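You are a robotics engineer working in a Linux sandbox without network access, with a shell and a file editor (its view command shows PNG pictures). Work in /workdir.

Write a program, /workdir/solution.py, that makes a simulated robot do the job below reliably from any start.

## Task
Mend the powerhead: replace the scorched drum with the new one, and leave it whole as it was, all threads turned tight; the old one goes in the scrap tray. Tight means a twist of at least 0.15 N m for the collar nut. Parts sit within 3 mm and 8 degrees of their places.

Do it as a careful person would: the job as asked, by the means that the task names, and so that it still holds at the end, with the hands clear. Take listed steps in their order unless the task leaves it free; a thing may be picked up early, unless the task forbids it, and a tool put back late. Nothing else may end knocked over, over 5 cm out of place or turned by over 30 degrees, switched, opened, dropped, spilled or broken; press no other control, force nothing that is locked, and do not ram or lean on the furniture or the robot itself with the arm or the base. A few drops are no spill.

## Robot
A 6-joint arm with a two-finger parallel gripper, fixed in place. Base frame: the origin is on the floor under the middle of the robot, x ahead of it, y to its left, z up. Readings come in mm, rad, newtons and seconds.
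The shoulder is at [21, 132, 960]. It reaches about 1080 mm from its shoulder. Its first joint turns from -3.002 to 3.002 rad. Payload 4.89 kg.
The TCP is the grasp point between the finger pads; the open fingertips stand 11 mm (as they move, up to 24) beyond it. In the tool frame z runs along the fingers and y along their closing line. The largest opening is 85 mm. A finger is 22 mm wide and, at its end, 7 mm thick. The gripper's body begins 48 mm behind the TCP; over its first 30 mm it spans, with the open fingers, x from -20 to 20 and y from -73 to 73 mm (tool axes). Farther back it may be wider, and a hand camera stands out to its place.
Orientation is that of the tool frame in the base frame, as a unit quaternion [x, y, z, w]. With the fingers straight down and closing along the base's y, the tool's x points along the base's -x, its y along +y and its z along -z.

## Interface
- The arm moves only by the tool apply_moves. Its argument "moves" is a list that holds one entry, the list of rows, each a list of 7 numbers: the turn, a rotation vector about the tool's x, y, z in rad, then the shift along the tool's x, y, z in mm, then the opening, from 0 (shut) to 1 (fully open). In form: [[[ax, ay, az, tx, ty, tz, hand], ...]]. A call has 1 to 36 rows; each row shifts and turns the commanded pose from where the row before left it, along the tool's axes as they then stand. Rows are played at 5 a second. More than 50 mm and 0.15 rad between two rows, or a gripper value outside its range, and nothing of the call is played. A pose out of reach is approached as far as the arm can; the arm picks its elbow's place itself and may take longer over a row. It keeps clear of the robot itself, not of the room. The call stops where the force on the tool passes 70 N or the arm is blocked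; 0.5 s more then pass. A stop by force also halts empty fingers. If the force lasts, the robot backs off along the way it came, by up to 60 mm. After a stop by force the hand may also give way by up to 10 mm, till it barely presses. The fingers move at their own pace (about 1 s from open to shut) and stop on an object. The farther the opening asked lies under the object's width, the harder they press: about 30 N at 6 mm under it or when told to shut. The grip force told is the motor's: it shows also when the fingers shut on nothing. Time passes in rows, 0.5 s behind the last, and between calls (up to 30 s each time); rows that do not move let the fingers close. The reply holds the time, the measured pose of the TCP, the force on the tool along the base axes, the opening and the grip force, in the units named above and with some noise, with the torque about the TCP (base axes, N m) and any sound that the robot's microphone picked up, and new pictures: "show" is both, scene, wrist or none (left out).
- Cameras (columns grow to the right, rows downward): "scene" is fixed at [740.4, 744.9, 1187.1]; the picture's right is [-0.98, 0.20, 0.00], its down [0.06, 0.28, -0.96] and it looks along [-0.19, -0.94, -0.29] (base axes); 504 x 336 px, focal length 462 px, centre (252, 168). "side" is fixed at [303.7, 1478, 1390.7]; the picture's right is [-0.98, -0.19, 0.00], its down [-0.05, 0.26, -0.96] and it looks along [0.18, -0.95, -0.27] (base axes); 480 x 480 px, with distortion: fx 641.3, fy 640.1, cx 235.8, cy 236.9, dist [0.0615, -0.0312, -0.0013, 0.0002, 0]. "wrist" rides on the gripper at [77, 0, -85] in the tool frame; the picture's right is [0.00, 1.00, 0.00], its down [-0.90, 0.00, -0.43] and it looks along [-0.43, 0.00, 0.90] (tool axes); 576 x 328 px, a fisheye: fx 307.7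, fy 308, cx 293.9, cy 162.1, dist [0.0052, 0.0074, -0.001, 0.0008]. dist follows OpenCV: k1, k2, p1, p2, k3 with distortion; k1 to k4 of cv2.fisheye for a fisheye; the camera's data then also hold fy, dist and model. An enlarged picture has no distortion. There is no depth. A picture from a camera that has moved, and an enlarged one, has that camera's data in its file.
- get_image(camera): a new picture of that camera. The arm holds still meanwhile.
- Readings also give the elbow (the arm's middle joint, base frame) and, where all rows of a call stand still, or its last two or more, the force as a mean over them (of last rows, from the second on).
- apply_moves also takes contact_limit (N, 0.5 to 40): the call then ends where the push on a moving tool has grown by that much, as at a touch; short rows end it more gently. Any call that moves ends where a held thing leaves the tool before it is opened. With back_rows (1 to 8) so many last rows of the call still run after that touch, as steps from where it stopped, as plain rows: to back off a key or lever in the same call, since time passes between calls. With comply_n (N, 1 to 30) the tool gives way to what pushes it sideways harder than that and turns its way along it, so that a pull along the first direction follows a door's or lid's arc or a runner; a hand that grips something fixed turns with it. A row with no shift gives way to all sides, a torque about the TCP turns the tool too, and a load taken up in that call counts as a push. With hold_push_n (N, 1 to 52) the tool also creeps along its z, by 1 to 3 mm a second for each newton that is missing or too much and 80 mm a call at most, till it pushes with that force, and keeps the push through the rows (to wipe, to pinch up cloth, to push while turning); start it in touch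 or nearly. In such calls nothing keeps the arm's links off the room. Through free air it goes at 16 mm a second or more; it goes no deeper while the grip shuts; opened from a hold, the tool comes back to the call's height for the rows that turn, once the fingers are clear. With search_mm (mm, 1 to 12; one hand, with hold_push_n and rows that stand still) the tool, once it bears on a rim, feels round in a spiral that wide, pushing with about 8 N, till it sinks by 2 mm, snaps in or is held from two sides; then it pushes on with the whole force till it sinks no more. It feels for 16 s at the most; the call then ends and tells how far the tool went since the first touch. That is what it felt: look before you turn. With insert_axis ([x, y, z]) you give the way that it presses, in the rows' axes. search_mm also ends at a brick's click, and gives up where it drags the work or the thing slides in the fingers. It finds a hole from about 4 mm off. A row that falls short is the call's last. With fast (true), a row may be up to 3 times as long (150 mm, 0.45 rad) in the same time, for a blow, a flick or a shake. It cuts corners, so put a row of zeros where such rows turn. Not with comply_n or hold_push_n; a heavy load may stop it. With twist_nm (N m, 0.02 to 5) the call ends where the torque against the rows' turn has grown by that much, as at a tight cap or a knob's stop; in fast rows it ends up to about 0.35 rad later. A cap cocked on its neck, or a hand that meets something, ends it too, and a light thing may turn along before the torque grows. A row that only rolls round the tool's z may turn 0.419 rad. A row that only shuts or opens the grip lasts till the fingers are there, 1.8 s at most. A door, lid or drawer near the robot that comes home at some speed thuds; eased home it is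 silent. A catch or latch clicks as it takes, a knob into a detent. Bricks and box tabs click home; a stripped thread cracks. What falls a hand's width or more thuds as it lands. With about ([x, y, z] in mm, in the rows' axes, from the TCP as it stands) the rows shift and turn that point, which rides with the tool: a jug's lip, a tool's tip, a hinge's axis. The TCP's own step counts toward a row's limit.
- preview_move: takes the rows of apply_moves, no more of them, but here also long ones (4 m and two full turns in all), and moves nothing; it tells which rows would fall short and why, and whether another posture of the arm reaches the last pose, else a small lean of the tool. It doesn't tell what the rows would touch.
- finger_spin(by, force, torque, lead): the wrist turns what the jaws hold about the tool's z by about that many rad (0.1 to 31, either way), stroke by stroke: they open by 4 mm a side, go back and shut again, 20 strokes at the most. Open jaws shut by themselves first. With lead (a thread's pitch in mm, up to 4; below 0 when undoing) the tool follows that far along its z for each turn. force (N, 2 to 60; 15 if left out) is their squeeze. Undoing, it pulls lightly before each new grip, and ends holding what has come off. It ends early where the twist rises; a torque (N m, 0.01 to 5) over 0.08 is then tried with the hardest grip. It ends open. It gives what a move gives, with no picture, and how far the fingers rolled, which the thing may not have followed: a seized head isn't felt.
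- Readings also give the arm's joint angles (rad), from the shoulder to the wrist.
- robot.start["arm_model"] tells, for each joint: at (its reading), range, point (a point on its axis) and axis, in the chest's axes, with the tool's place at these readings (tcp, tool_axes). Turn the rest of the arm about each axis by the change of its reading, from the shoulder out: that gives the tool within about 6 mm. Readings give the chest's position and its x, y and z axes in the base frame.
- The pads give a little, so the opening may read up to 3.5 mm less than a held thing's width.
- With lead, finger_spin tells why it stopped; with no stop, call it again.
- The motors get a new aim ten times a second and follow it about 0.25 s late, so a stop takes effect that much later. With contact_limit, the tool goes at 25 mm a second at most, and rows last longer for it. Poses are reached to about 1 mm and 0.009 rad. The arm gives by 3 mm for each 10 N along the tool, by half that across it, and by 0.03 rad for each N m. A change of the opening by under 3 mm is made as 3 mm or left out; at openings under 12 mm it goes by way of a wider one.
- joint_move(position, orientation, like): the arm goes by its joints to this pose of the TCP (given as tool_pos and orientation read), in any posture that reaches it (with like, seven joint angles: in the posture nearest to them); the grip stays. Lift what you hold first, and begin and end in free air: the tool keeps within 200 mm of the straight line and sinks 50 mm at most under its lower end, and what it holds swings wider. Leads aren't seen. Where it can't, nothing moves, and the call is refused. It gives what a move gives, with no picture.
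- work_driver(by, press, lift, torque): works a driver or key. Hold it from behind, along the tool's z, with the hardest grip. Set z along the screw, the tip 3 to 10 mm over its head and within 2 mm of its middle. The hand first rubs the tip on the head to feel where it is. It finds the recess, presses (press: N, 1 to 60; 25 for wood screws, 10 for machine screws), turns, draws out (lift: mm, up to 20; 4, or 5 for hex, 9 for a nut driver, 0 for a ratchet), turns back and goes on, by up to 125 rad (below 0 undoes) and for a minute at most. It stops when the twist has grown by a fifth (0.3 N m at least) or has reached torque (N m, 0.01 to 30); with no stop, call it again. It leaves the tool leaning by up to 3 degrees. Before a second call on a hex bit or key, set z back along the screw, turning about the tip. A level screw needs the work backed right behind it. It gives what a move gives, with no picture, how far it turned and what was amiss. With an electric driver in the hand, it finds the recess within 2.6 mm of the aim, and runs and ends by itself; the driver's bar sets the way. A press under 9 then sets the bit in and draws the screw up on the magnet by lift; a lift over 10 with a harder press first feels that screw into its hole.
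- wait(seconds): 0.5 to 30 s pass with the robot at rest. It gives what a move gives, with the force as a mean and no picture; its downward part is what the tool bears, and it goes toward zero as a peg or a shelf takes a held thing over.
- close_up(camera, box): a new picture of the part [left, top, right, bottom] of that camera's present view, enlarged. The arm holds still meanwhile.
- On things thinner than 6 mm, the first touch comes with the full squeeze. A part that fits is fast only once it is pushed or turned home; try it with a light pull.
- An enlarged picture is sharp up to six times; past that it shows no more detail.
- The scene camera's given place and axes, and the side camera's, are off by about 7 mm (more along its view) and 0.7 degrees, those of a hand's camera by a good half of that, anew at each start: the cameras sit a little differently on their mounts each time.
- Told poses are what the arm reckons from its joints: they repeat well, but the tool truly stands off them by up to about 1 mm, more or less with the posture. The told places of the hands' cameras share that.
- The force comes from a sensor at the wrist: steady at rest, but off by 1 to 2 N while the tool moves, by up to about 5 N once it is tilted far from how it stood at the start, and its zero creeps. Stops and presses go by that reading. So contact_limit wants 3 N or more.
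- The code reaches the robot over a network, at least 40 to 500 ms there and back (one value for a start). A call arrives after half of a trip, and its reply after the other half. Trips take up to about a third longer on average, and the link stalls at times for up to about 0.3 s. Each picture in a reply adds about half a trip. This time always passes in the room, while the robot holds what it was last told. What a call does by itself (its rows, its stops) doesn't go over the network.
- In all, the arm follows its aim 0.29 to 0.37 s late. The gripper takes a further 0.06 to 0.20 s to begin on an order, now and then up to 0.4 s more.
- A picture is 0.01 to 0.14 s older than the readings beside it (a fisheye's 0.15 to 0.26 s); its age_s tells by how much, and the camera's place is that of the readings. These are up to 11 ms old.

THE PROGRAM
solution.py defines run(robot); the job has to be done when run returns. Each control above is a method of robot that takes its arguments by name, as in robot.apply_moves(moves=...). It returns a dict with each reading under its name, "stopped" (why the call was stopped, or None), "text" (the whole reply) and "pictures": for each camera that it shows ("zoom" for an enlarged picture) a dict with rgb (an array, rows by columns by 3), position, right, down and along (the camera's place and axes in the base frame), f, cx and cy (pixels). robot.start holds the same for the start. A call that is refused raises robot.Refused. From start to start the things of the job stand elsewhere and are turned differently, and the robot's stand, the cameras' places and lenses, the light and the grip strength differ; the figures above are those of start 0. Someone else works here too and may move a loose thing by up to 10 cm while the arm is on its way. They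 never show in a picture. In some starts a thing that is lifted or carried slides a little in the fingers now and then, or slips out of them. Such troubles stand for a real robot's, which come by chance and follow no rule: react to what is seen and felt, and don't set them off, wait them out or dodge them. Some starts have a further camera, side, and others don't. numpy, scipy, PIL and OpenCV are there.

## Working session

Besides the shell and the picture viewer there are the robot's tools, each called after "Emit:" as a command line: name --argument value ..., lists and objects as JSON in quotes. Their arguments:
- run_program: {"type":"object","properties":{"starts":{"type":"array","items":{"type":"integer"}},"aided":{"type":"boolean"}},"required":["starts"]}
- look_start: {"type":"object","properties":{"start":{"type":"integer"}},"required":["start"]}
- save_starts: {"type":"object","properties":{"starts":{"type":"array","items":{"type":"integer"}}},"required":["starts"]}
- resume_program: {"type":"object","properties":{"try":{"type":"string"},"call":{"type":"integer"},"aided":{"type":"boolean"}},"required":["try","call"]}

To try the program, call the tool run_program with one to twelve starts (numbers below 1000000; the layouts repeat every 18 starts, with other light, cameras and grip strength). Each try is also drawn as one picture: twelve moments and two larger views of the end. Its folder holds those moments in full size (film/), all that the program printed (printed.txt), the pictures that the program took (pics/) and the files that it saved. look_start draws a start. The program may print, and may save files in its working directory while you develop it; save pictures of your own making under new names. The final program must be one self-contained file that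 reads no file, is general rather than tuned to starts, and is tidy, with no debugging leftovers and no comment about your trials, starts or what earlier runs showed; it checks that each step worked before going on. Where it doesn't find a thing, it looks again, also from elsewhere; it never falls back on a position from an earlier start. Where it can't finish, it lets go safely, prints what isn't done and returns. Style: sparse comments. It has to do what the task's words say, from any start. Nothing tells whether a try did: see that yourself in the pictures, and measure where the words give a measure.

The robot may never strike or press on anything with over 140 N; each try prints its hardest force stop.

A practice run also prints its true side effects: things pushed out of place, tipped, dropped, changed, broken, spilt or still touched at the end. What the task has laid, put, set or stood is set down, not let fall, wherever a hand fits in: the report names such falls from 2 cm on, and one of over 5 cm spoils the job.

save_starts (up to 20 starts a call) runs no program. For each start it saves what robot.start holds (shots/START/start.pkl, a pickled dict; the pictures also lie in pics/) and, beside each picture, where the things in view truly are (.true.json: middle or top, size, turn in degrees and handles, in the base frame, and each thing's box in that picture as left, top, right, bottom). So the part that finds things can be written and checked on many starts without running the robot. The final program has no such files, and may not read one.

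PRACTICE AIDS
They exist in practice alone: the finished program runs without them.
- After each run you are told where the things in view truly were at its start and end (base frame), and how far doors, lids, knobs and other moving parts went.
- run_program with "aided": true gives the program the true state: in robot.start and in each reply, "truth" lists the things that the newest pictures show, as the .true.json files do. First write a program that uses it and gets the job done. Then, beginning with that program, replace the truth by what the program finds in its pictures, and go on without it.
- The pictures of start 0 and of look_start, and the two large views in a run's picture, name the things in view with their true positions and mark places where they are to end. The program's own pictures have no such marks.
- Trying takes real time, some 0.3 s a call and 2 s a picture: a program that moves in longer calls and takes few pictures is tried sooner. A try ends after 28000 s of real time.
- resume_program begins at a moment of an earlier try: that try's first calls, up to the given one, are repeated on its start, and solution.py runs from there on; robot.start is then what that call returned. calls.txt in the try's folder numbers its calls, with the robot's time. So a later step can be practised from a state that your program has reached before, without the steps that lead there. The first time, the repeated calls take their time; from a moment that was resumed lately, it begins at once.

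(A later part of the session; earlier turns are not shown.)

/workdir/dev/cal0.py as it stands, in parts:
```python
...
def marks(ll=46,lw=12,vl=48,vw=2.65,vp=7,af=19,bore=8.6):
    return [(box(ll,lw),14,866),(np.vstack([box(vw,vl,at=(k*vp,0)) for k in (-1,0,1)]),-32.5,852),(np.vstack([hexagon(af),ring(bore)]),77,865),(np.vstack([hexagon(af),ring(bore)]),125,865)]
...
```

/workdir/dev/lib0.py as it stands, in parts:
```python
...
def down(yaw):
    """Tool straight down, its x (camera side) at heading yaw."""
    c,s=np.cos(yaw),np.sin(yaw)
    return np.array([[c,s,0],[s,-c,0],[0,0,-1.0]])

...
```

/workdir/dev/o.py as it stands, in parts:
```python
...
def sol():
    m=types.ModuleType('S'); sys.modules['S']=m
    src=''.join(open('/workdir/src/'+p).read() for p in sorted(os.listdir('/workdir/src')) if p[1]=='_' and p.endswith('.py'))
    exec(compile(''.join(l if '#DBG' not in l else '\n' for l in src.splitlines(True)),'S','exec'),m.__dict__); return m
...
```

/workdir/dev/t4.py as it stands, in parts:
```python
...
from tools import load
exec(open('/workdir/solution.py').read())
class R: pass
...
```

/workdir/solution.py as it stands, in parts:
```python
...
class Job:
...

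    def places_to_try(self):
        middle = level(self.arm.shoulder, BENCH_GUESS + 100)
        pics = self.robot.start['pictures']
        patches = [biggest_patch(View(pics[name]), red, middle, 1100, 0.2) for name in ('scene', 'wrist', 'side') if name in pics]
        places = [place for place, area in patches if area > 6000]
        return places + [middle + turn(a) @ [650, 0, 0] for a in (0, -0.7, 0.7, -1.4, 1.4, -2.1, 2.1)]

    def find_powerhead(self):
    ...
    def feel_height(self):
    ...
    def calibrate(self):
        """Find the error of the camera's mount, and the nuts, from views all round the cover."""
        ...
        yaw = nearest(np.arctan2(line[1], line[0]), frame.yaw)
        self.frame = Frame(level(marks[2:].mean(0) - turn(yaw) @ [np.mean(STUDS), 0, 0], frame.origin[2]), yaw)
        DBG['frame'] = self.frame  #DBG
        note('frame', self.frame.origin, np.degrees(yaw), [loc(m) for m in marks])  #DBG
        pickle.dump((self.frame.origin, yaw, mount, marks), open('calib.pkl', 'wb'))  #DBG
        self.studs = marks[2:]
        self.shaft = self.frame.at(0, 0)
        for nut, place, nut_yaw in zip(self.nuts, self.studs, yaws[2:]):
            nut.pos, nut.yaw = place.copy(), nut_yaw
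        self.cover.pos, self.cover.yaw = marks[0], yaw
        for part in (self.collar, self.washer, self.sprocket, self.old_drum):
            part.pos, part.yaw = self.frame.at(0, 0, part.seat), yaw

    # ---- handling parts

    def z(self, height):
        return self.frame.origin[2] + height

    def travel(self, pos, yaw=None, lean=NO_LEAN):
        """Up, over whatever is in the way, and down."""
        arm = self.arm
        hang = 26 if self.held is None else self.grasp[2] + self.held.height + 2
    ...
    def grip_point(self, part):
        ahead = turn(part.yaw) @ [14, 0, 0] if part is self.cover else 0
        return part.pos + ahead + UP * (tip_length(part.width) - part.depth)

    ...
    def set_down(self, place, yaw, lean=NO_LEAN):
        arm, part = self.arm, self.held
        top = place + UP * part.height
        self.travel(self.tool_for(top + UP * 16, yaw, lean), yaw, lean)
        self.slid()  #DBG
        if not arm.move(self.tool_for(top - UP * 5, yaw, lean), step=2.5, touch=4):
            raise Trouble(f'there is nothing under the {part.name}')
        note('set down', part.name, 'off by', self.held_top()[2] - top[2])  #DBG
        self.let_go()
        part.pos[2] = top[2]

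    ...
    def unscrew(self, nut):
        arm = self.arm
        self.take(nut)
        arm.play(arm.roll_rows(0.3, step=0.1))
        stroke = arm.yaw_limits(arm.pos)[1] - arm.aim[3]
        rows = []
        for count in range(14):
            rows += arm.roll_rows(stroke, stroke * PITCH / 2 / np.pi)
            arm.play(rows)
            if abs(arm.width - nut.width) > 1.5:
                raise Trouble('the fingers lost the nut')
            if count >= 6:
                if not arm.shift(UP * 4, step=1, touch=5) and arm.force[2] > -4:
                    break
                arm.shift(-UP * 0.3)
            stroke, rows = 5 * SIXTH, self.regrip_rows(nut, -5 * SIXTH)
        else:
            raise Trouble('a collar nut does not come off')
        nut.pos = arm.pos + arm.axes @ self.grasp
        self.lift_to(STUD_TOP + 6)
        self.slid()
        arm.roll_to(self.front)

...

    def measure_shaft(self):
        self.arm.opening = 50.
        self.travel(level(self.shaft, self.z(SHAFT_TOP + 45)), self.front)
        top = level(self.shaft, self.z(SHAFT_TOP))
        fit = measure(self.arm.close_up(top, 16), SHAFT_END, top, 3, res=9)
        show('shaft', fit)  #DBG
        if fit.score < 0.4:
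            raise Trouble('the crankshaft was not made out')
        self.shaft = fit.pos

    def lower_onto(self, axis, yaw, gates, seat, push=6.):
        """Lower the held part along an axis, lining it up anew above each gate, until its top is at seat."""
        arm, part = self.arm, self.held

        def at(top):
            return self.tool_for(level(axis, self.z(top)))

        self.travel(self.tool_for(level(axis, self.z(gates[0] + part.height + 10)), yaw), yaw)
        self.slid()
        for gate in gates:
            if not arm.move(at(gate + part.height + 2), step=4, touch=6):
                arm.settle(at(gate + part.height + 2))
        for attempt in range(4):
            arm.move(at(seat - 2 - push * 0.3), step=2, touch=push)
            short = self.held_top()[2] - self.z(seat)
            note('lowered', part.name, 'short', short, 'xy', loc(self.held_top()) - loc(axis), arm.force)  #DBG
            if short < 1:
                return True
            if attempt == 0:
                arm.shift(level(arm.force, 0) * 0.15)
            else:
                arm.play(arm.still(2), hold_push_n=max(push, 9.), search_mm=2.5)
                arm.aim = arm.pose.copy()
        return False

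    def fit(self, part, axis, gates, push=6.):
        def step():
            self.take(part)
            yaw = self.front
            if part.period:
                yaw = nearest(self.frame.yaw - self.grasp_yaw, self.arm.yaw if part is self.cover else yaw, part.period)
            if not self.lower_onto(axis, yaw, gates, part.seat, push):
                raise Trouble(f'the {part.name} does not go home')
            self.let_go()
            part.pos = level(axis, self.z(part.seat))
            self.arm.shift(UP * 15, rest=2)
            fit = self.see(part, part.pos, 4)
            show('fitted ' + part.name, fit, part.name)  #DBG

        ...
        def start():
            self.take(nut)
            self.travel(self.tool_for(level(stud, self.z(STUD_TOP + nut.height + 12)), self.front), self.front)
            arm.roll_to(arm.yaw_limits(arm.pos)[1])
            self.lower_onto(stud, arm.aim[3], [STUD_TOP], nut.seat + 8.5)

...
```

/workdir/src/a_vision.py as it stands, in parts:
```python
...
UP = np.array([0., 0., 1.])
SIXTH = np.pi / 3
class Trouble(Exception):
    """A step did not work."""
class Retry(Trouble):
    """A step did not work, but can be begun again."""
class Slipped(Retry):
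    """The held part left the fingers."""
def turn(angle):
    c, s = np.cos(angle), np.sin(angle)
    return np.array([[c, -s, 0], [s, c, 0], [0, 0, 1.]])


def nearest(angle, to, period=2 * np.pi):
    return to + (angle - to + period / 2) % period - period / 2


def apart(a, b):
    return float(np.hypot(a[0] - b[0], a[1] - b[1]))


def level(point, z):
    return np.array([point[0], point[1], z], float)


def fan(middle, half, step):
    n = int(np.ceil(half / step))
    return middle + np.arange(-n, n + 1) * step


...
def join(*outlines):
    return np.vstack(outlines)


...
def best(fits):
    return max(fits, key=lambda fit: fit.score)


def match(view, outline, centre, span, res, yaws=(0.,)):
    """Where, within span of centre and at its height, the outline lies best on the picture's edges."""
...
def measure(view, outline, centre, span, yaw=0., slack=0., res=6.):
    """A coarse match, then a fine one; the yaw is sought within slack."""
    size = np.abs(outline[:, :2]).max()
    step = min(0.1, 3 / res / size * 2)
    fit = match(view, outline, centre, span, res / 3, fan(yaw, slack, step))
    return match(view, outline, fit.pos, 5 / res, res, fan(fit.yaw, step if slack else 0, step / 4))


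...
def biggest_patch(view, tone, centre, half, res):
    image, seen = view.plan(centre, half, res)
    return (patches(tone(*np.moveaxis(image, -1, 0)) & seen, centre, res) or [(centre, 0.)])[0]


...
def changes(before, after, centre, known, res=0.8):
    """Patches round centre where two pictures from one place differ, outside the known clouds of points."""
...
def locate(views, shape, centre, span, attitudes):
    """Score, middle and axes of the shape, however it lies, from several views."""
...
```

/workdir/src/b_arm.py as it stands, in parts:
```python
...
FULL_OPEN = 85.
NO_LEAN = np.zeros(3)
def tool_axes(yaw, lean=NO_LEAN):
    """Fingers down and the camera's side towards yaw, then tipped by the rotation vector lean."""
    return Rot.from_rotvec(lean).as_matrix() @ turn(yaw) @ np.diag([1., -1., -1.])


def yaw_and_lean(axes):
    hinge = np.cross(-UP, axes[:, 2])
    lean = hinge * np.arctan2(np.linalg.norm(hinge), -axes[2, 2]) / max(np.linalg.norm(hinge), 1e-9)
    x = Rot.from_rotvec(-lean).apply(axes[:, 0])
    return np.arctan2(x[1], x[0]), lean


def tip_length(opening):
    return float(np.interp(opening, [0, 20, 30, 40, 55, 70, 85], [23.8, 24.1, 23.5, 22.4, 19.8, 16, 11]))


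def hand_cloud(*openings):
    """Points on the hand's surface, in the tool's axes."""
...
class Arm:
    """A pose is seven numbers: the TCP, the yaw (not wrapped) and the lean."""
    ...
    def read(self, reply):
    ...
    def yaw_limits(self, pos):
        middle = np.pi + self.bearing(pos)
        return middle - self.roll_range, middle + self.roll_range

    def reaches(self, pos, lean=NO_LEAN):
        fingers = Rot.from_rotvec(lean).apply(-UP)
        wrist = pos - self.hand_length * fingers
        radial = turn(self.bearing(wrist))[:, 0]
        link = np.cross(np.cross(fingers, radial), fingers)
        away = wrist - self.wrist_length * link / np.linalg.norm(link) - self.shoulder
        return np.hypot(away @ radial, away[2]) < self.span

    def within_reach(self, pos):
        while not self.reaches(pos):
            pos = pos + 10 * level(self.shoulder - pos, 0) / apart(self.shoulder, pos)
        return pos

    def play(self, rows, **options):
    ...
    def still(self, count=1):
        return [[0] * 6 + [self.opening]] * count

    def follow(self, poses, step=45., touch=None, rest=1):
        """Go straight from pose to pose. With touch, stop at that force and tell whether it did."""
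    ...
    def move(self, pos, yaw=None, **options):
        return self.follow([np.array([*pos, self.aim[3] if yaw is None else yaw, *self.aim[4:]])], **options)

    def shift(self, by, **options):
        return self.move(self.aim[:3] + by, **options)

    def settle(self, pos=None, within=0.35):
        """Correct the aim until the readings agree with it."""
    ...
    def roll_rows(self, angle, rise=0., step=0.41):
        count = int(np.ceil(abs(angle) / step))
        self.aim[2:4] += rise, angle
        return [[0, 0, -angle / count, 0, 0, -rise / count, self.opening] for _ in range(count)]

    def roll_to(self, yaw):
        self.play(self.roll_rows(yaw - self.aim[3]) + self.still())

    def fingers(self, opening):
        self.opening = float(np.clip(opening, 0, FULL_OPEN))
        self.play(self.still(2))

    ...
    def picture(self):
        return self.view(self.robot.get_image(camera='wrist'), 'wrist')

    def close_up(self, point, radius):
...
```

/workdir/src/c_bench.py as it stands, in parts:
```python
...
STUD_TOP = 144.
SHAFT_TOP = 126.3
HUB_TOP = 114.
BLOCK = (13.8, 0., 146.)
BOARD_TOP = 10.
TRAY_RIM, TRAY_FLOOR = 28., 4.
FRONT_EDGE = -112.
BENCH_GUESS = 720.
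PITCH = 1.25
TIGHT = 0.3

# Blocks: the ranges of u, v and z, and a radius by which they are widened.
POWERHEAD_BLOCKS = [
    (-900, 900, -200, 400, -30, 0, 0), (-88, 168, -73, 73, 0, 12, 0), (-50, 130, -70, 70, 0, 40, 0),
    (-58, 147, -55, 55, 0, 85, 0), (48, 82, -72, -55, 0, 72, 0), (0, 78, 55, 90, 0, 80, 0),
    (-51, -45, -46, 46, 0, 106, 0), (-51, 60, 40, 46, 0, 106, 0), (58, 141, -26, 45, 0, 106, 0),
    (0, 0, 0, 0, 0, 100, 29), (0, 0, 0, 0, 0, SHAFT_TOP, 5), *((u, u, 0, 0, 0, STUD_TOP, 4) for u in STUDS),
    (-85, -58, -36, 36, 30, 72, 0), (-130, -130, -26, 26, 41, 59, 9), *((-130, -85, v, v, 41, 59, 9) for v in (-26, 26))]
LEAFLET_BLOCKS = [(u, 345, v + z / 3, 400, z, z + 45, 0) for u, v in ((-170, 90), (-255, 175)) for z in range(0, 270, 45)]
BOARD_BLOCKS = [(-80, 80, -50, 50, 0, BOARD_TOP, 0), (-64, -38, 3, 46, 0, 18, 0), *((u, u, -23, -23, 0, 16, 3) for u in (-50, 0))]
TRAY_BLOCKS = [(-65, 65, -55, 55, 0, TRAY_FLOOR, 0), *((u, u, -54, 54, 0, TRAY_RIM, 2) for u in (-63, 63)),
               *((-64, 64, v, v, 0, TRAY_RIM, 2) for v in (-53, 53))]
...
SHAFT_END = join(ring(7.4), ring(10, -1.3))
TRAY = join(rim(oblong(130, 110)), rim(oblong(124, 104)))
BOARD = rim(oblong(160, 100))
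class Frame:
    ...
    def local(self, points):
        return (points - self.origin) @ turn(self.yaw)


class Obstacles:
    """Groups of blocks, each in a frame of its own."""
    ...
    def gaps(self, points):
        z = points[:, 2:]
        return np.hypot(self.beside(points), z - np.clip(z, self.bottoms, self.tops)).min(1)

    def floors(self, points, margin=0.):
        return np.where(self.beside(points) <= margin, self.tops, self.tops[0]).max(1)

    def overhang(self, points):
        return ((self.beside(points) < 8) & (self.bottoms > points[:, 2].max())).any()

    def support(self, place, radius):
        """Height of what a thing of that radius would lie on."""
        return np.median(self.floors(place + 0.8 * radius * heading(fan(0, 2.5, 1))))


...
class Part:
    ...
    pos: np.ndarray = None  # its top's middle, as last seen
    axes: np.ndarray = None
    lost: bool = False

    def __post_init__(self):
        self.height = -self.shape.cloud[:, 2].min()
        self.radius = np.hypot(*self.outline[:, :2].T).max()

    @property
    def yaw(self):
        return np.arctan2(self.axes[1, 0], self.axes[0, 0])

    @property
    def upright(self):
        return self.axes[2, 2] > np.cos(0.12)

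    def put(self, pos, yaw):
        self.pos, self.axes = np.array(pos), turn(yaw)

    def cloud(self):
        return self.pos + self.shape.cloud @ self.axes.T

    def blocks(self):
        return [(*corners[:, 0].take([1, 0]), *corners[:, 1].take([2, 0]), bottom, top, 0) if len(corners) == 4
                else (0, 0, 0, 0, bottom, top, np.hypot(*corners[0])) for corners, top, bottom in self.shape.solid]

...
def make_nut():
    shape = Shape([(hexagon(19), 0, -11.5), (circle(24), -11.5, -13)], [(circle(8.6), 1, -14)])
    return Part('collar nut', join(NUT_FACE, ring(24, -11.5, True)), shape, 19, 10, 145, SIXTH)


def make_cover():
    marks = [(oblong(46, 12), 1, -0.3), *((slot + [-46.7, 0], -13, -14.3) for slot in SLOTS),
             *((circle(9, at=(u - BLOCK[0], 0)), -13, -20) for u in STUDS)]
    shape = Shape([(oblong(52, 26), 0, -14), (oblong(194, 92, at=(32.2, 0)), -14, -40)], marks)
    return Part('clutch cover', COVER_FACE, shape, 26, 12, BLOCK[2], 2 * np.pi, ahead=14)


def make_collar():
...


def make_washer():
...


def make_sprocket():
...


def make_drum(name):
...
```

```bash
cd /workdir && python3 - <<'E'
old=open('old/src_v1/c_job.py').read()
a=old.index("    def places_to_try(self):"); b=old.index("    # ---- handling parts")
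finding=old[a:b]
finding=finding.replace('''            nut.pos, nut.yaw = place.copy(), nut_yaw
        self.cover.pos, self.cover.yaw = marks[0], yaw
''','''            nut.put(place, nut_yaw)
        self.cover.put(marks[0], yaw)
''').replace("part.pos, part.yaw = self.frame.at(0, 0, part.seat), yaw","part.put(self.frame.at(0, 0, part.seat), yaw)")
finding=finding.replace('''    @property
    def front(self):
        """The tool's yaw with the camera on the side away from the leaflet."""
        return self.frame.yaw - np.pi / 2

''','')
head='''
# ---------------------------------------------------------------- finding things

class Workplace:
    """Knows where things are, looks for them, and takes the hand among them."""

    def __init__(self, robot):
        self.robot = robot
        self.arm = Arm(robot)
        self.frame = self.board = self.tray = self.shaft = self.studs = None
        self.nuts = [make_nut(), make_nut()]
        self.cover, self.collar, self.washer, self.sprocket = make_cover(), make_collar(), make_washer(), make_sprocket()
        self.old_drum, self.new_drum = make_drum('scorched drum'), make_drum('new drum')
        self.parts = [*self.nuts, self.cover, self.collar, self.washer, self.sprocket, self.old_drum, self.new_drum]
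        self.held = None
        self.grasp = self.grasp_axes = None
        self.earlier = {}

    @property
    def front(self):
        """The tool's yaw with the camera on the side away from the leaflet."""
        return self.frame.yaw - np.pi / 2

    def z(self, height):
        return self.frame.origin[2] + height

    def known(self, but=None):
        return [part for part in self.parts if part.pos is not None and not part.lost and part not in (but, self.held)]

    def obstacles(self, but=None, leaflet=False):
        groups = [(self.frame, POWERHEAD_BLOCKS + (LEAFLET_BLOCKS if leaflet else []))]
        groups += [group for group in ((self.board, BOARD_BLOCKS), (self.tray, TRAY_BLOCKS)) if group[0]]
        return Obstacles(groups + [(Frame(part.pos, part.yaw), part.blocks()) for part in self.known(but)])

    def load(self):
        """Points on the held part, in the tool's axes."""
        return self.grasp + self.held.shape.cloud @ self.grasp_axes.T if self.held else np.zeros((0, 3))

    def safe_heights(self, poses):
        things = self.obstacles()
        cloud = join(hand_cloud(self.arm.opening, self.arm.width), self.load())
        margin = 12 if self.held and self.held is not self.cover else 20
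        clouds = [cloud @ tool_axes(pose[3], pose[4:]).T for pose in poses]
        return np.array([(things.floors(pose[:3] + c, 14) - c[:, 2]).max() + margin for pose, c in zip(poses, clouds)])

    def travel(self, pos, yaw, lean=NO_LEAN):
        """Go over whatever is in the way; a part is carried no higher than that needs."""
        arm = self.arm
        goal = np.array([*pos, yaw, *lean])
        stride = 25 if self.held else 40
        count = int(max(apart(arm.aim, pos) / stride, np.linalg.norm(goal[3:] - arm.aim[3:]) / 0.13))
        way = np.linspace(arm.aim, goal, count + 2) if count else np.zeros((0, 7))
        if count:
            need = maximum_filter1d(self.safe_heights(way), 3)
            floor = slice(None, None, count + 1 if self.held else 1)
            need[floor] = np.maximum(need, way[:, 2])[floor]
            way[:, 2] = np.minimum(np.maximum.accumulate(need), np.maximum.accumulate(need[::-1])[::-1])
        arm.follow([*way, goal], step=35 if self.held else 45, rest=2)

    def viewpoint(self, pos):
        pos = self.arm.within_reach(pos)
        return self.arm.within_reach(level(pos, max(pos[2], *self.safe_heights([np.array([*pos, self.front, *NO_LEAN])]))))

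    # ---- the powerhead

'''
rest='''    def measure_shaft(self):
        top = level(self.shaft, self.z(SHAFT_TOP))
        self.arm.opening = 50.
        for height in (45, 60, 35):
            self.travel(top + UP * height, self.front)
            fit = measure(self.arm.close_up(top, 16), SHAFT_END, top, 3, res=9)
            show('shaft', fit)  #DBG
            if fit.score > 0.4:
                self.shaft = fit.pos
                return
        raise Trouble('the crankshaft was not made out')

    # ---- the bench

    def look_from(self, u):
        if not self.held:
            self.arm.opening = FULL_OPEN
        self.travel(self.arm.within_reach(self.frame.at(u, -40, 240)), self.front)
        return self.arm.picture()

    def survey(self, stations):
        """Keep pictures of the bench, to tell later where something has come to lie."""
        for u in stations:
            self.earlier[u] = self.look_from(u)

    def find_board(self):
        fit = best(measure(self.earlier[u], BOARD, self.frame.at(290, 0, BOARD_TOP), 110, self.frame.yaw, 0.6, 2)
                   for u in (180, 330))
        show('board', fit)  #DBG
        if fit.score > 0.4:
            self.board = Frame(level(fit.pos, self.z(0)), fit.yaw)

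    def upright_match(self, part, view, u):
        return match(view, part.outline, self.frame.at(u, 0, part.height), 110, 1.5, fan(0, part.period / 2, 0.12))

    def find_new_drum(self):
        drum = self.new_drum
        fit = best(self.upright_match(drum, view, u) for u, view in self.earlier.items())
        show('new drum', fit)  #DBG
        drum.put(fit.pos, fit.yaw)
        drum.lost = fit.score < 0.35

    def sight_tray(self, view):
        around = level(self.tray.origin if self.tray else view.pos, self.z(TRAY_RIM))
        middle, area = biggest_patch(view, green, around, 220, 0.5)
        if area < 2500:
            return False
        fit = measure(view, TRAY, middle, 45, self.frame.yaw, np.pi / 2, 2)
        show(f'tray {area}', fit, 'scrap tray')  #DBG
        if fit.score > 0.3:
            self.tray = Frame(level(fit.pos, self.z(0)), fit.yaw)
        return fit.score > 0.3

    def find_tray(self):
        if not any(self.sight_tray(self.look_from(u)) for u in STATIONS):
            raise Trouble('the scrap tray was not found')

    def see(self, part, span, slack=SIXTH / 2):
        view = self.arm.close_up(part.pos, part.radius + span + 6)
        return measure(view, part.outline, part.pos, span, part.yaw, min(slack, part.period / 2))

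    def leads(self, part):
        """Places where the part may lie, the likeliest first."""
        things = self.obstacles(part)
        last = level(part.pos, things.support(part.pos, part.radius) + part.height / 2)
        yield last + level(part.axes @ part.shape.middle, 0)
        for u in sorted(self.earlier, key=lambda u: abs(u - self.frame.local(last)[0])):
            view = self.look_from(u)
            found = changes(self.earlier[u], view, self.frame.at(u, 0), [other.cloud() for other in self.known(part)])
            note('changes', u, [(loc(p), int(a)) for p, a in found[:6]])  #DBG
            for middle, area in found[:3]:
                if area > part.radius ** 2:
                    ray = np.linspace(view.pos, middle, 120)
                    yield ray[np.argmax(things.gaps(ray) < max(part.height / 2, 5))]
            fit = self.upright_match(part, view, u)
            if fit.score > 0.4:
                yield fit.pos + turn(fit.yaw) @ part.shape.middle

    def inspect(self, part, place):
        """Look at a place from three sides, and tell whether the part is there."""
        arm, frame, shape = self.arm, self.frame, part.shape
        things, span = self.obstacles(part), 30 + shape.size / 4
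        u, v, z = frame.local(place)
        arm.opening = FULL_OPEN
        stands = [self.viewpoint(frame.at(u + du, min(v + dv, 55), z + 70 + 1.2 * shape.size))
                  for du, dv in ((-65, 50), (0, -30), (65, 50), (-90, -30), (90, -30), (0, 60))]

        def hidden(stand):
            eye = stand + tool_axes(self.front) @ arm.lens_pos
            return bool(things.gaps(np.linspace(place + 8 * UP, eye, 40)[3:]).min() == 0)

        views = []
        for stand in sorted(stands, key=hidden)[:3]:
            self.travel(stand, self.front)
            views.append(arm.close_up(place, shape.size + span))
        score, middle, axes = locate(views, shape, place, span, part.attitudes())
        note('inspect', part.name, DBG['shots'], 'at', loc(place), f's={score:.2f}', loc(middle), 'tilt', round(np.degrees(np.arccos(axes[2, 2]))), true(part.name))  #DBG
        if score < 0.4 or any(np.linalg.norm(other.cloud().mean(0) - middle) < 3 for other in self.known(part)):
            return False
        if part.reversible and axes[2, 2] < 0:
            axes = axes * [1, -1, -1]
        part.pos, part.axes = middle - axes @ shape.middle, axes
        if part.upright:
            resting = things.support(middle, part.radius) + part.height
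            part.put(level(part.pos, resting) if abs(part.pos[2] - resting) < 2.5 else part.pos, part.yaw)
        return True

    def search(self, part):
        tried = []
        for place in self.leads(part):
            if all(np.linalg.norm(place - other) > 18 for other in tried):
                if self.inspect(part, place):
                    part.lost = False
                    return
                tried.append(place)
        raise Trouble(f'the {part.name} was not found')

'''
open('src/d_find.py','w').write(head+finding+rest)
s=open('src/c_bench.py').read()
s=s.replace("BENCH_GUESS = 720.\n","BENCH_GUESS = 720.\nSTATIONS = (-270, -120, 30, 180, 330, 480)\nTHREAD = 7.6\n")
s=s.replace('''    def blocks(self):''','''    def grip_point(self):
        return self.pos + self.axes @ [self.ahead, 0, tip_length(self.width) - self.depth]

    def grip_turns(self):
        """The tool's yaws, from the part's own, at which the fingers meet it squarely."""
        return np.array([0, np.pi]) if self.ahead else np.pi / 2 + np.arange(0, 6.2, self.period or SIXTH / 2)

    def blocks(self):''')
open('src/c_bench.py','w').write(s)
E
cat > src/e_handle.py <<'E'

# ---------------------------------------------------------------- handling parts

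MOST_LEAN = np.radians(52)
SET_LEAN = np.radians(45)


def righting(slant):
    """For a grip at that slant to a part's axis: the tilt it can be set down with, and the hand's lean then."""
    tilt = 0. if abs(slant) < SET_LEAN + 0.4 else np.pi / 2 if abs(slant) < SET_LEAN + 1.6 else np.pi
    return tilt, np.clip(slant - np.copysign(tilt, slant), -SET_LEAN, SET_LEAN)


def slanted_grips(part):
    """Grips across the widest step of a round part: cost, TCP, tool axes, slant and width."""
    corners, top, bottom = part.shape.solid[-1]
    width = 2 * np.hypot(*corners[0])
    tip = tip_length(width)
    line = part.pos + np.linspace(top, bottom, 12)[:, None] * part.axes[:, 2]
    downhill = np.arctan2(part.axes[2, 1], part.axes[2, 0])
    for spin in fan(downhill, np.pi, SIXTH / 2)[1:]:
        for slant in fan(0, np.pi, np.pi / 12)[1:]:
            axes = part.axes @ tool_axes(spin) @ Rot.from_rotvec([0, slant, 0]).as_matrix()
            lean = np.arccos(np.clip(-axes[2, 2], -1, 1))
            if lean > MOST_LEAN:
                continue
            tilt, later = righting(slant)
            for past in (10, 7, 4, 2, 0, -2):
                for aside in (0, -4, 4, -8, 8):
                    tcp = line.mean(0) + axes @ [aside, 0, past - tip]
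                    x, _, z = ((line - tcp) @ axes).T
                    covered = ((abs(x) < 10) & (z < tip - 1)).mean() * (top - bottom)
                    if covered >= min(3, top - bottom):
                        cost = 6 * tilt + lean + abs(later) + 3 * abs(axes[2, 1]) - 0.3 * min(covered, 9) + 0.05 * abs(aside)
                        yield cost, tcp, axes, slant, width


class Handler(Workplace):
    """Picks parts up, however they lie, and sets them down."""

    def usual_yaw(self, part):
        return self.frame.yaw if part is self.cover else self.front

    def pose_for(self, tcp, axes):
        yaw, lean = yaw_and_lean(axes)
        return np.array([*tcp, nearest(yaw, np.mean(self.arm.yaw_limits(tcp))), *lean])

    def has_room(self, things, tcp, axes, width, gap=0.6):
        """Whether the hand can come down on tcp along its fingers and shut there on that width."""
        pose = self.pose_for(tcp, axes)
        low, high = self.arm.yaw_limits(tcp)
        ways = [-back * axes[:, 2] + up * UP for back, up in ((0, 0), (15, 0), (30, 0), (45, 0), (45, 30), (45, 60))]
        cloud = tcp + hand_cloud(width, min(width + 12, FULL_OPEN)) @ axes.T
        return (low < pose[3] < high and all(self.arm.reaches(tcp + way, pose[4:]) for way in ways[::3])
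                and all(things.gaps(cloud + way).min() > gap for way in ways))

    def plain_yaw(self, part):
        """The yaw at which the part can be gripped from straight above, if any."""
        if part.upright:
            things, usual = self.obstacles(part, leaflet=True), self.usual_yaw(part)
            for yaw in sorted(nearest(part.yaw + part.grip_turns(), usual), key=lambda yaw: abs(yaw - usual)):
                if self.has_room(things, part.grip_point() + UP, tool_axes(yaw), part.width):
                    return self.pose_for(part.pos, tool_axes(yaw))[3]
        return None

    def spot(self, part):
        """Hover over the part and measure where it lies; gives the yaw to grip it with, or None."""
        for _ in range(3):
            yaw = self.plain_yaw(part)
            if yaw is None:
                break
            self.arm.opening = part.width + 20
            self.travel(level(part.grip_point(), part.pos[2] + 50), yaw)
            fit = self.see(part, 10)
            show('spot ' + part.name, fit, part.name)  #DBG
            if fit.score < 0.45:
                break
            moved = apart(fit.pos, part.pos)
            part.put(fit.pos, fit.yaw)
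            if moved < 4:
                return self.plain_yaw(part)
        return None

    def shut_on(self, part, width):
        arm = self.arm
        arm.fingers(0)
        if -3.5 < arm.width - width < 1.5:
            self.hold(part)
        return self.held is part

    def hold(self, part):
        self.held = part
        self.grasp = (part.pos - self.arm.pos) @ self.arm.axes
        self.grasp_axes = self.arm.axes.T @ part.axes
        note('hold', self.grasp, self.arm.width)  #DBG

    def carried(self):
        """The held part, with its pose brought up to date."""
        part = self.held
        part.pos, part.axes = self.arm.pos + self.arm.axes @ self.grasp, self.arm.axes @ self.grasp_axes
        return part

    def withdraw(self, width):
        arm = self.arm
        self.held = None
        arm.fingers(width + 12)
        arm.shift(-28 * arm.axes[:, 2], rest=2)

    def grip(self, part, yaw):
        arm, target = self.arm, part.grip_point()
        arm.opening = part.width + 12
        arm.move(level(target, part.pos[2] + 29), yaw)
        if not arm.move(target + UP * 0.8, step=4, touch=5):
            arm.settle(target, 0.45)
            if self.shut_on(part, part.width):
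                fit = self.see(part, 3, 0.1)
                show('gripped ' + part.name, fit, part.name)  #DBG
                if fit.score > 0.4:
                    part.put(fit.pos, fit.yaw)
                    self.hold(part)
                return True
        self.withdraw(part.width)
        return False

    def take(self, part):
        """End with the part upright in the fingers."""
        for _ in range(9):
            if self.held is part:
                return
            sought = part.lost
            if sought:
                self.search(part)
            yaw = self.spot(part)
            if yaw is not None:
                part.lost = not self.grip(part, yaw)
            elif sought:
                self.rescue(part)
            else:
                part.lost = True
        raise Trouble(f'the {part.name} could not be picked up')

    def lift_out(self):
        """Draw the held part off its shaft or stud, or from under the handle."""
        arm, part, things = self.arm, self.carried(), self.obstacles()
        cloud, aside = part.cloud(), np.zeros(3)
        while things.overhang(cloud + aside):
            aside -= 8 * turn(self.frame.yaw)[:, 0]
        rise = max(things.floors(cloud + aside, part.radius).max() + 5 - cloud[:, 2].min(), 5)
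        for way in ([4 * UP, aside] if aside.any() else []) + [rise * UP]:
            if arm.shift(way, step=5, touch=32 if part is self.collar else 12):
                raise Retry(f'the {part.name} is caught on something')

    def resting_tcp(self, place, axes):
        """Where the TCP is when the held part rests with its middle over place."""
        load = self.load() @ axes.T
        middle = axes @ (self.grasp + self.grasp_axes @ self.held.shape.middle)
        lowest = min(load[:, 2].min(), (hand_cloud(self.arm.width) @ axes.T)[:, 2].min())
        return place - level(middle, lowest)

    def set_down(self, place, yaw, lean=NO_LEAN):
        arm, part = self.arm, self.held
        goal = self.resting_tcp(place, tool_axes(yaw, lean))
        self.travel(goal + UP * (20 if part is self.cover else 12), yaw, lean)
        if not any(arm.move(goal - UP * depth, step=2.5, touch=4) for depth in (5, 16)):
            raise Trouble(f'there is nothing under the {part.name}')
        note('set down', part.name, 'off by', round(arm.pos[2] - goal[2], 1))  #DBG
        self.carried()
        if part.axes[2, 2] > 0.9:
            part.put(level(part.pos, place[2] + part.height), part.yaw)
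        else:
            part.lost = True
        self.withdraw(arm.width)

    def clear_place(self, part, tilt, lean):
        """A bare spot of the bench, and a pose for the hand to set the part down there and take it again."""
        things, size = self.obstacles(leaflet=True), part.shape.size
        places = [self.frame.at(u, v) for u in range(-330, 660, 30) for v in (-40, 0, 40) if v - size > FRONT_EDGE + 30]
        side = np.sign(self.frame.local(self.arm.pos)[0] + 30)
        for place in sorted(places, key=lambda p: apart(p, self.arm.pos) + 500 * (side * self.frame.local(p)[0] < 0)):
            if things.floors(place[None], size + 25)[0] > self.z(1):
                continue
            for yaw in self.usual_yaw(part) + np.array([0, 2, -2, 1, -1, 3, -3]) * np.pi / 4:
                attitudes = [tool_axes(yaw) @ Rot.from_rotvec([0, angle, 0]).as_matrix()
                             for angle in (lean, *((SET_LEAN, -SET_LEAN) if tilt else (0,)))]
                if all(self.has_room(things, self.resting_tcp(place + 7 * UP, axes), axes, self.arm.width, 5) for axes in attitudes):
                    return place, self.pose_for(place, attitudes[0])
        raise Trouble(f'there is no room to turn the {part.name} over')

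    def rescue(self, part):
        """Bring a part that lies askew or out of the way to a bare spot, turned as near upright as it goes."""
        arm, things = self.arm, self.obstacles(part, leaflet=True)
        grips = [(-9, part.grip_point(), part.axes @ tool_axes(spin), 0., part.width)
                 for spin in part.grip_turns() if part.axes[2, 2] > np.cos(MOST_LEAN)]
        if part is not self.cover:
            grips += slanted_grips(part)
        outward = tool_axes(self.usual_yaw(part))[:, 0]
        grips.sort(key=lambda grip: grip[0] - 0.2 * grip[2][:, 0] @ outward)
        grip = next((grip for grip in grips if self.has_room(things, grip[1], grip[2], grip[4])), None)
        if grip is None:
            raise Trouble(f'the {part.name} lies where the hand cannot grip it')
        _, tcp, axes, slant, width = grip
        pose = self.pose_for(tcp, axes)
        note('rescue', part.name, 'slant', round(np.degrees(slant)), 'w', round(width), 'cost', round(grip[0], 1), loc(tcp), np.degrees(pose[3:]))  #DBG
        arm.opening = min(width + 12, FULL_OPEN)
        self.travel(tcp - 45 * axes[:, 2], pose[3], pose[4:])
        if not arm.move(tcp - 3 * axes[:, 2], step=4, touch=5):
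            arm.settle(within=0.5)
            arm.move(tcp, step=1, touch=4)
        if np.linalg.norm(arm.pos - tcp) > 4 or not self.shut_on(part, width):
            part.lost = True
            self.withdraw(width)
            return
        try:
            self.lift_out()
            place, pose = self.clear_place(part, *righting(slant))
            self.set_down(place, pose[3], pose[4:])
        except Slipped:
            raise
        except Retry:
            self.carried().lost = True
            self.withdraw(width)

    def again(self, part, step):
        """Do a step with the part, and begin it anew from where the part then is if it goes wrong."""
        for attempt in range(8):
            try:
                return step()
            except Retry as trouble:
                note('RETRY', part.name, trouble, loc(self.arm.pos))  #DBG
                if attempt == 7:
                    raise
                if self.held and isinstance(trouble, Slipped):
                    self.carried().lost = True
                    self.held = None

E
cat > src/f_job.py <<'E'

# ---------------------------------------------------------------- the job

class Job(Handler):

    def get_ready(self):
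        self.find_powerhead()
        self.feel_height()
        self.calibrate()
        self.survey(STATIONS)
        self.find_board()
        if not self.sight_tray(self.earlier[STATIONS[0]]):
            self.find_tray()
        self.find_new_drum()
        at = self.frame.at
        shelf = self.board or Frame(at(280, -15, -BOARD_TOP), self.frame.yaw)
        self.sprocket.home, self.washer.home, self.collar.home = (
            shelf.at(u, v, BOARD_TOP) for u, v in ((-3, 23), (55, 27), (55, -25)))
        end = self.frame.local(shelf.origin)[0] + 80
        self.nuts[0].home, self.nuts[1].home, self.cover.home = at(end + 45, 30), at(end + 45, -30), at(end + 190, 25)

    # ---- taking apart

    def regrip_rows(self, back):
        """Open, turn back, and shut on the nut again, with the pull or push on it eased."""
        arm = self.arm
        arm.opening = self.held.width + 9
        rows = arm.still() + arm.roll_rows(back, np.clip(0.2 * (arm.force[2] - 1), -0.8, 0.8)) + arm.still()
        arm.opening = 0.
        return rows + arm.still()

    def check_grip(self):
        if abs(self.arm.width - self.held.width) > 3.5:
            raise Slipped(f'the {self.held.name} is not in the fingers')

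    def unscrew(self, nut):
        arm = self.arm
        left = (self.z(nut.seat + THREAD) - self.carried().pos[2]) / PITCH * 2 * np.pi
        for _ in range(14):
            if left < 2 and not arm.shift(UP * 4, step=1, touch=5) and arm.force[2] > -4:
                return
            room = arm.yaw_limits(arm.pos)[1] - arm.aim[3]
            stroke, rows = (room, []) if room > 1 else (5 * SIXTH, self.regrip_rows(-5 * SIXTH))
            arm.play(rows + arm.roll_rows(0.3, step=0.1) + arm.roll_rows(stroke - 0.3, stroke * PITCH / 2 / np.pi))
            self.check_grip()
            left -= stroke
        raise Trouble('a collar nut does not come off')

    def pick(self, part):
        self.take(part)
        threaded = part in self.nuts and any(np.linalg.norm(self.carried().pos - stud) < THREAD + 4 for stud in self.studs)
        if threaded:
            self.unscrew(part)
        self.lift_out()
        if threaded:
            self.arm.roll_to(self.front)

    def park(self, part):
        self.pick(part)
        self.set_down(part.home, self.usual_yaw(part))

    def take_off(self, part):
        self.again(part, lambda: self.park(part))
        if part is self.cover:
            self.survey(STATIONS[3:0:-1])

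    def in_tray(self, drum):
        view = self.look_from(STATIONS[0])
        if not self.sight_tray(view):
            self.find_tray()
            view = self.arm.picture()
        fit = measure(view, drum.outline, self.tray.at(0, 0, TRAY_FLOOR + drum.height), 30, drum.yaw, SIXTH / 2, 3)
        show('in tray', fit, drum.name)  #DBG
        drum.lost = fit.score < 0.35
        if not drum.lost:
            drum.put(fit.pos, fit.yaw)
        return not drum.lost

    def over_tray(self, height):
        """The place in the tray for the held drum, and the lean with which the arm reaches that high over it."""
        arm = self.arm
        place = self.tray.at(0, 0, TRAY_FLOOR)
        outward = level(place - arm.shoulder, 0) / apart(place, arm.shoulder)
        for angle in np.arange(0, 0.7, 0.03):
            lean, spot = np.cross(outward, UP) * angle, place - outward * (8 if angle else 0)
            high = self.resting_tcp(spot + UP * height, tool_axes(self.front, lean))
            if arm.reaches(high, lean):
                return spot, lean, high
        raise Trouble('the scrap tray is out of reach')

    def scrap(self):
        drum = self.old_drum

        def step():
            self.pick(drum)
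            for _ in range(4):
                _, lean, high = self.over_tray(65)
                self.travel(high, self.front, lean)
                expected = self.tray.origin
                if not self.sight_tray(self.arm.picture()):
                    self.find_tray()
                if apart(expected, self.tray.origin) < 8:
                    break
            place, lean, _ = self.over_tray(65)
            self.set_down(place, self.front, lean)
            if not self.in_tray(drum):
                raise Retry('the scorched drum is not in the tray')

        self.again(drum, step)

    # ---- putting together

    def follow_slide(self):
        """See whether the held part has slid along the fingers, and allow for it."""
        self.check_grip()
        arm, part = self.arm, self.carried()
        view = arm.close_up(part.pos, part.radius + 9)
        self.carried()
        fit = measure(view, part.outline, part.pos, 1.5, part.yaw)
        show(f'inhand {part.name} {apart(fit.pos, part.pos):.2f}', fit, part.name)  #DBG
        if fit.score > 0.4 and apart(fit.pos, part.pos) < 0.6:
            return
        slid = best(match(view, part.outline, part.pos - UP * d, 0.4, 5, (part.yaw,)) for d in np.arange(-1, part.depth, 0.4))
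        show(f'SLID {part.name} {slid.pos[2] - part.pos[2]:.2f}', slid, part.name)  #DBG
        if slid.score > 0.4:
            self.grasp = (slid.pos - arm.pos) @ arm.axes

    def lower_onto(self, axis, gates, seat, push=6.):
        """Lower the held part along an axis, lined up anew above each gate, until its top is at seat."""
        arm, part = self.arm, self.held

        def at(top):
            return level(axis, self.z(top)) - tool_axes(arm.aim[3]) @ self.grasp

        def short():
            return self.carried().pos[2] - self.z(seat)

        self.follow_slide()
        for attempt in range(3):
            for gate in gates:
                above = at(gate + part.height + 2)
                if above[2] < arm.aim[2] + 4 and not arm.move(above, step=4, touch=6):
                    arm.settle(above)
            arm.move(at(seat - 2 - push * 0.3), step=2, touch=push)
            if 1 < short() < 4:
                arm.move(at(seat - 1.5), step=2, rest=2)
            note('lowered', part.name, 'short', round(short(), 1), 'xy', loc(part.pos) - loc(axis), arm.force)  #DBG
            if short() < 1.2:
                return
            if attempt == 1:
                arm.play(arm.still(2), hold_push_n=max(push, 9.), search_mm=2.5)
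                arm.aim = arm.pose.copy()
            else:
                arm.shift(UP * 2)
        self.park(part)
        raise Retry(f'the {part.name} does not go home')

    def bring_over(self, axis, top, yaw):
        self.travel(level(axis, self.z(top + self.held.height + 14)) - tool_axes(yaw) @ self.grasp, yaw)

    def check_seated(self, part, axis):
        part.put(level(axis, self.z(part.seat)), self.carried().yaw)
        self.withdraw(part.width)
        fit = self.see(part, 4, 0.15)
        show(f'fitted {part.name} {apart(fit.pos, axis):.2f}', fit, part.name)  #DBG
        if fit.score < 0.35 or apart(fit.pos, axis) > 1.8:
            part.lost = True
            raise Retry(f'the {part.name} does not sit right')
        part.put(part.pos, fit.yaw)

    def fit(self, part, axis, gates, yaw):
        def step():
            self.pick(part)
            hand = self.usual_yaw(part)
            if part.period:
                hand = nearest(yaw + self.arm.yaw - self.carried().yaw, hand, part.period)
            self.bring_over(axis, gates[0], hand)
            self.lower_onto(axis, gates, part.seat, 25. if part is self.collar else 6.)
            self.check_seated(part, axis)

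        self.again(part, step)

    def fit_new_drum(self):
        self.measure_shaft()
        self.fit(self.new_drum, self.shaft, [SHAFT_TOP - 8], self.frame.yaw)

    def tighten(self):
        arm = self.arm
        arm.play(self.regrip_rows(2 * SIXTH))
        idle = arm.torque[2]
        for _ in range(30):
            arm.play(arm.roll_rows(-0.06))
            if arm.torque[2] - idle > TIGHT:
                return True
        return False

    def screw_on(self, nut, stud):
        arm = self.arm

        def step():
            self.pick(nut)
            self.bring_over(stud, STUD_TOP, self.front)
            arm.roll_to(arm.yaw_limits(arm.pos)[1])
            self.lower_onto(stud, [STUD_TOP], nut.seat + THREAD + 0.6)
            arm.shift(-UP * 0.8)
            for count in range(12):
                rows = self.regrip_rows(5 * SIXTH) if count else []
                arm.play(rows + arm.roll_rows(-5 * SIXTH, -PITCH * 5 / 6, 0.41 if count < 6 else 0.1), twist_nm=0.12)
                self.check_grip()
                if arm.stopped and self.tighten():
                    self.check_seated(nut, stud)
                    arm.roll_to(self.front)
                    return
            raise Retry('a collar nut does not get tight')

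        self.again(nut, step)

    def finish(self):
        if not self.in_tray(self.old_drum):
            self.scrap()

    def steps(self):
        return [
            ('find the powerhead, the tray and the new drum', self.get_ready),
            ('undo the outer collar nut', lambda: self.take_off(self.nuts[1])),
            ('undo the inner collar nut', lambda: self.take_off(self.nuts[0])),
            ('take off the cover', lambda: self.take_off(self.cover)),
            ('take off the retaining collar', lambda: self.take_off(self.collar)),
            ('take off the cup washer', lambda: self.take_off(self.washer)),
            ('take off the rim sprocket', lambda: self.take_off(self.sprocket)),
            ('put the scorched drum in the tray', self.scrap),
            ('fit the new drum', self.fit_new_drum),
            ('fit the rim sprocket', lambda: self.fit(self.sprocket, self.shaft, [SHAFT_TOP, HUB_TOP], self.new_drum.yaw)),
            ('fit the cup washer', lambda: self.fit(self.washer, self.shaft, [SHAFT_TOP], 0)),
            ('push on the retaining collar', lambda: self.fit(self.collar, self.shaft, [SHAFT_TOP], 0)),
            ('fit the cover', lambda: self.fit(self.cover, self.frame.at(*BLOCK), [STUD_TOP], self.frame.yaw)),
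            ('tighten the inner collar nut', lambda: self.screw_on(self.nuts[0], self.studs[0])),
            ('tighten the outer collar nut', lambda: self.screw_on(self.nuts[1], self.studs[1])),
            ('check the scrap tray', self.finish)]

    def stand_clear(self):
        """Lower whatever is held until it touches, let go, and raise the hand."""
        arm = self.arm
        if self.held:
            try:
                arm.shift(-UP * 250, step=4, touch=4)
            except Slipped:
                pass
            self.withdraw(arm.width)
        arm.move(arm.within_reach(level(arm.aim, max(arm.aim[2], BENCH_GUESS + 240))))


def run(robot):
    job = Job(robot)
    DBG['job'] = job; plan_drops(robot)  #DBG
    todo = job.steps()
    try:
        while todo:
            note('=====', todo[0][0])  #DBG
            todo[0][1]()
            todo.pop(0)
        print('Done: the new drum is fitted, both nuts are tight, and the scorched drum is in the tray.')
    except (Trouble, robot.Refused) as trouble:
        print(f'Stopped: {trouble}. Not done:', '; '.join(name for name, _ in todo))
        note('STOP', trouble); robot.get_image(camera='scene')  #DBG
    try:
        job.stand_clear()
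    except (Trouble, robot.Refused) as trouble:
        print('The hand could not be drawn clear:', trouble)
E
cat > src/dbg.py <<'E'

import pickle, sys, json  #DBG
DROPS = 0  #DBG
DBG = dict(frame=None, n=0, shots=0, truth=None, fire=False, left=0)  #DBG
np.set_printoptions(suppress=True, precision=2, linewidth=200)  #DBG
def note(*a):  #DBG
    with open('log.txt', 'a') as f: print(*a, file=f)  #DBG
def loc(p):  #DBG
    F = DBG['frame']  #DBG
    return np.round(p if F is None else F.local(np.array(p[:3])), 1)  #DBG
def trace(arm, n, options, last):  #DBG
    r = arm.reply  #DBG
    if DBG['fire'] and last:  #DBG
        DBG['fire'] = False; arm.stopped = 'FORCED: left the tool'; arm.opening = 0.  #DBG
    extra = {k: v for k, v in r.items() if k not in ('time_s','tool_pos','orientation','ft_force','torque','gripper_width','grip_force','joint angles','elbow','chest position','chest axes','text','pictures','truth','stopped','arm_model','mean force') and not k.startswith(('joints allow','stopped in'))}  #DBG
    fr = sys._getframe(2); names = []  #DBG
    while fr and len(names) < 2:  #DBG
        if fr.f_code.co_name not in ('follow', 'move', 'shift', '<genexpr>'): names.append(fr.f_code.co_name)  #DBG
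        fr = fr.f_back  #DBG
    note(f"  [{r['time_s']:.0f}] {'<'.join(names)} n={n} {list(options.values()) or ''} p={loc(arm.pos)} d={np.round(loc(arm.aim) - loc(arm.pos), 1)} yaw={np.degrees(arm.yaw):.0f} f={arm.force} tz={arm.torque[2]} w={arm.width} {arm.stopped[:48]} {extra or ''}")  #DBG
def note_truth(reply, arm):  #DBG
    DBG['shots'] += 1  #DBG
    DBG['truth'] = reply.get('truth')  #DBG
    with open('cams.txt', 'a') as f: print(json.dumps([DBG['shots'], list(reply['pictures']), list(arm.pos + arm.axes @ arm.lens_pos), DBG['truth']]), file=f)  #DBG
def true(name):  #DBG
    return ' '.join(f"T{loc(np.array(t['centre']))} y{t['yaw']:.0f} t{t['tilt']} z{t['foot_top_z']}" for t in DBG['truth'] or [] if t['name'] == name and 'centre' in t)  #DBG
def show(tag, fit, name=''):  #DBG
    note(f"{tag} #{DBG['shots']}: {loc(fit.pos)} yaw={np.degrees(fit.yaw):.1f} s={fit.score:.2f} {true(name)}")  #DBG
def plan_drops(robot):  #DBG
    DBG['rng'] = np.random.default_rng(int(abs(robot.start['pictures']['wrist']['rgb'].astype(int).sum())))  #DBG
    DBG['left'] = DROPS  #DBG
def sabotage(arm, rows):  #DBG
    job = DBG.get('job')  #DBG
    if DBG['left'] and job.held and len(rows) > 9 and sys._getframe(3).f_code.co_name != 'rescue' and sys._getframe(4).f_code.co_name != 'rescue' and DBG['rng'].random() < 0.45:  #DBG
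        k = int(DBG['rng'].integers(1, len(rows) - 3))  #DBG
        DBG['left'] -= 1; DBG['fire'] = True  #DBG
        return rows[:k] + [row[:6] + [min(job.held.width + 25, 85)] for row in rows[k:k + 4]]  #DBG
    return rows  #DBG
E
cat > build.py <<'E'
"""build.py [final|dbg] [DROPS=n] [extra src files]"""
import sys,re
dbg=len(sys.argv)<2 or sys.argv[1]!='final'
extra=[a for a in sys.argv[2:] if '=' not in a]
parts=['a_vision.py']+(['dbg.py'] if dbg else [])+['b_arm.py','c_bench.py','d_find.py','e_handle.py','f_job.py']+extra
s=''.join(open('/workdir/src/'+p).read() for p in parts)
for a in sys.argv[2:]:
    if '=' in a: k,v=a.split('='); s=re.sub(rf'^{k} = .*$',f'{k} = {v}  #DBG',s,1,re.M)
if not dbg: s=''.join(l for l in s.splitlines(True) if '#DBG' not in l)
open('/workdir/solution.py','w').write(s); compile(s,'s','exec'); print(len(s.splitlines()),'lines')
E
python3 build.py; python3 -m pyflakes solution.py 2>&1 | head
```

```text
1495 lines
python3.13: No module named pyflakes
```

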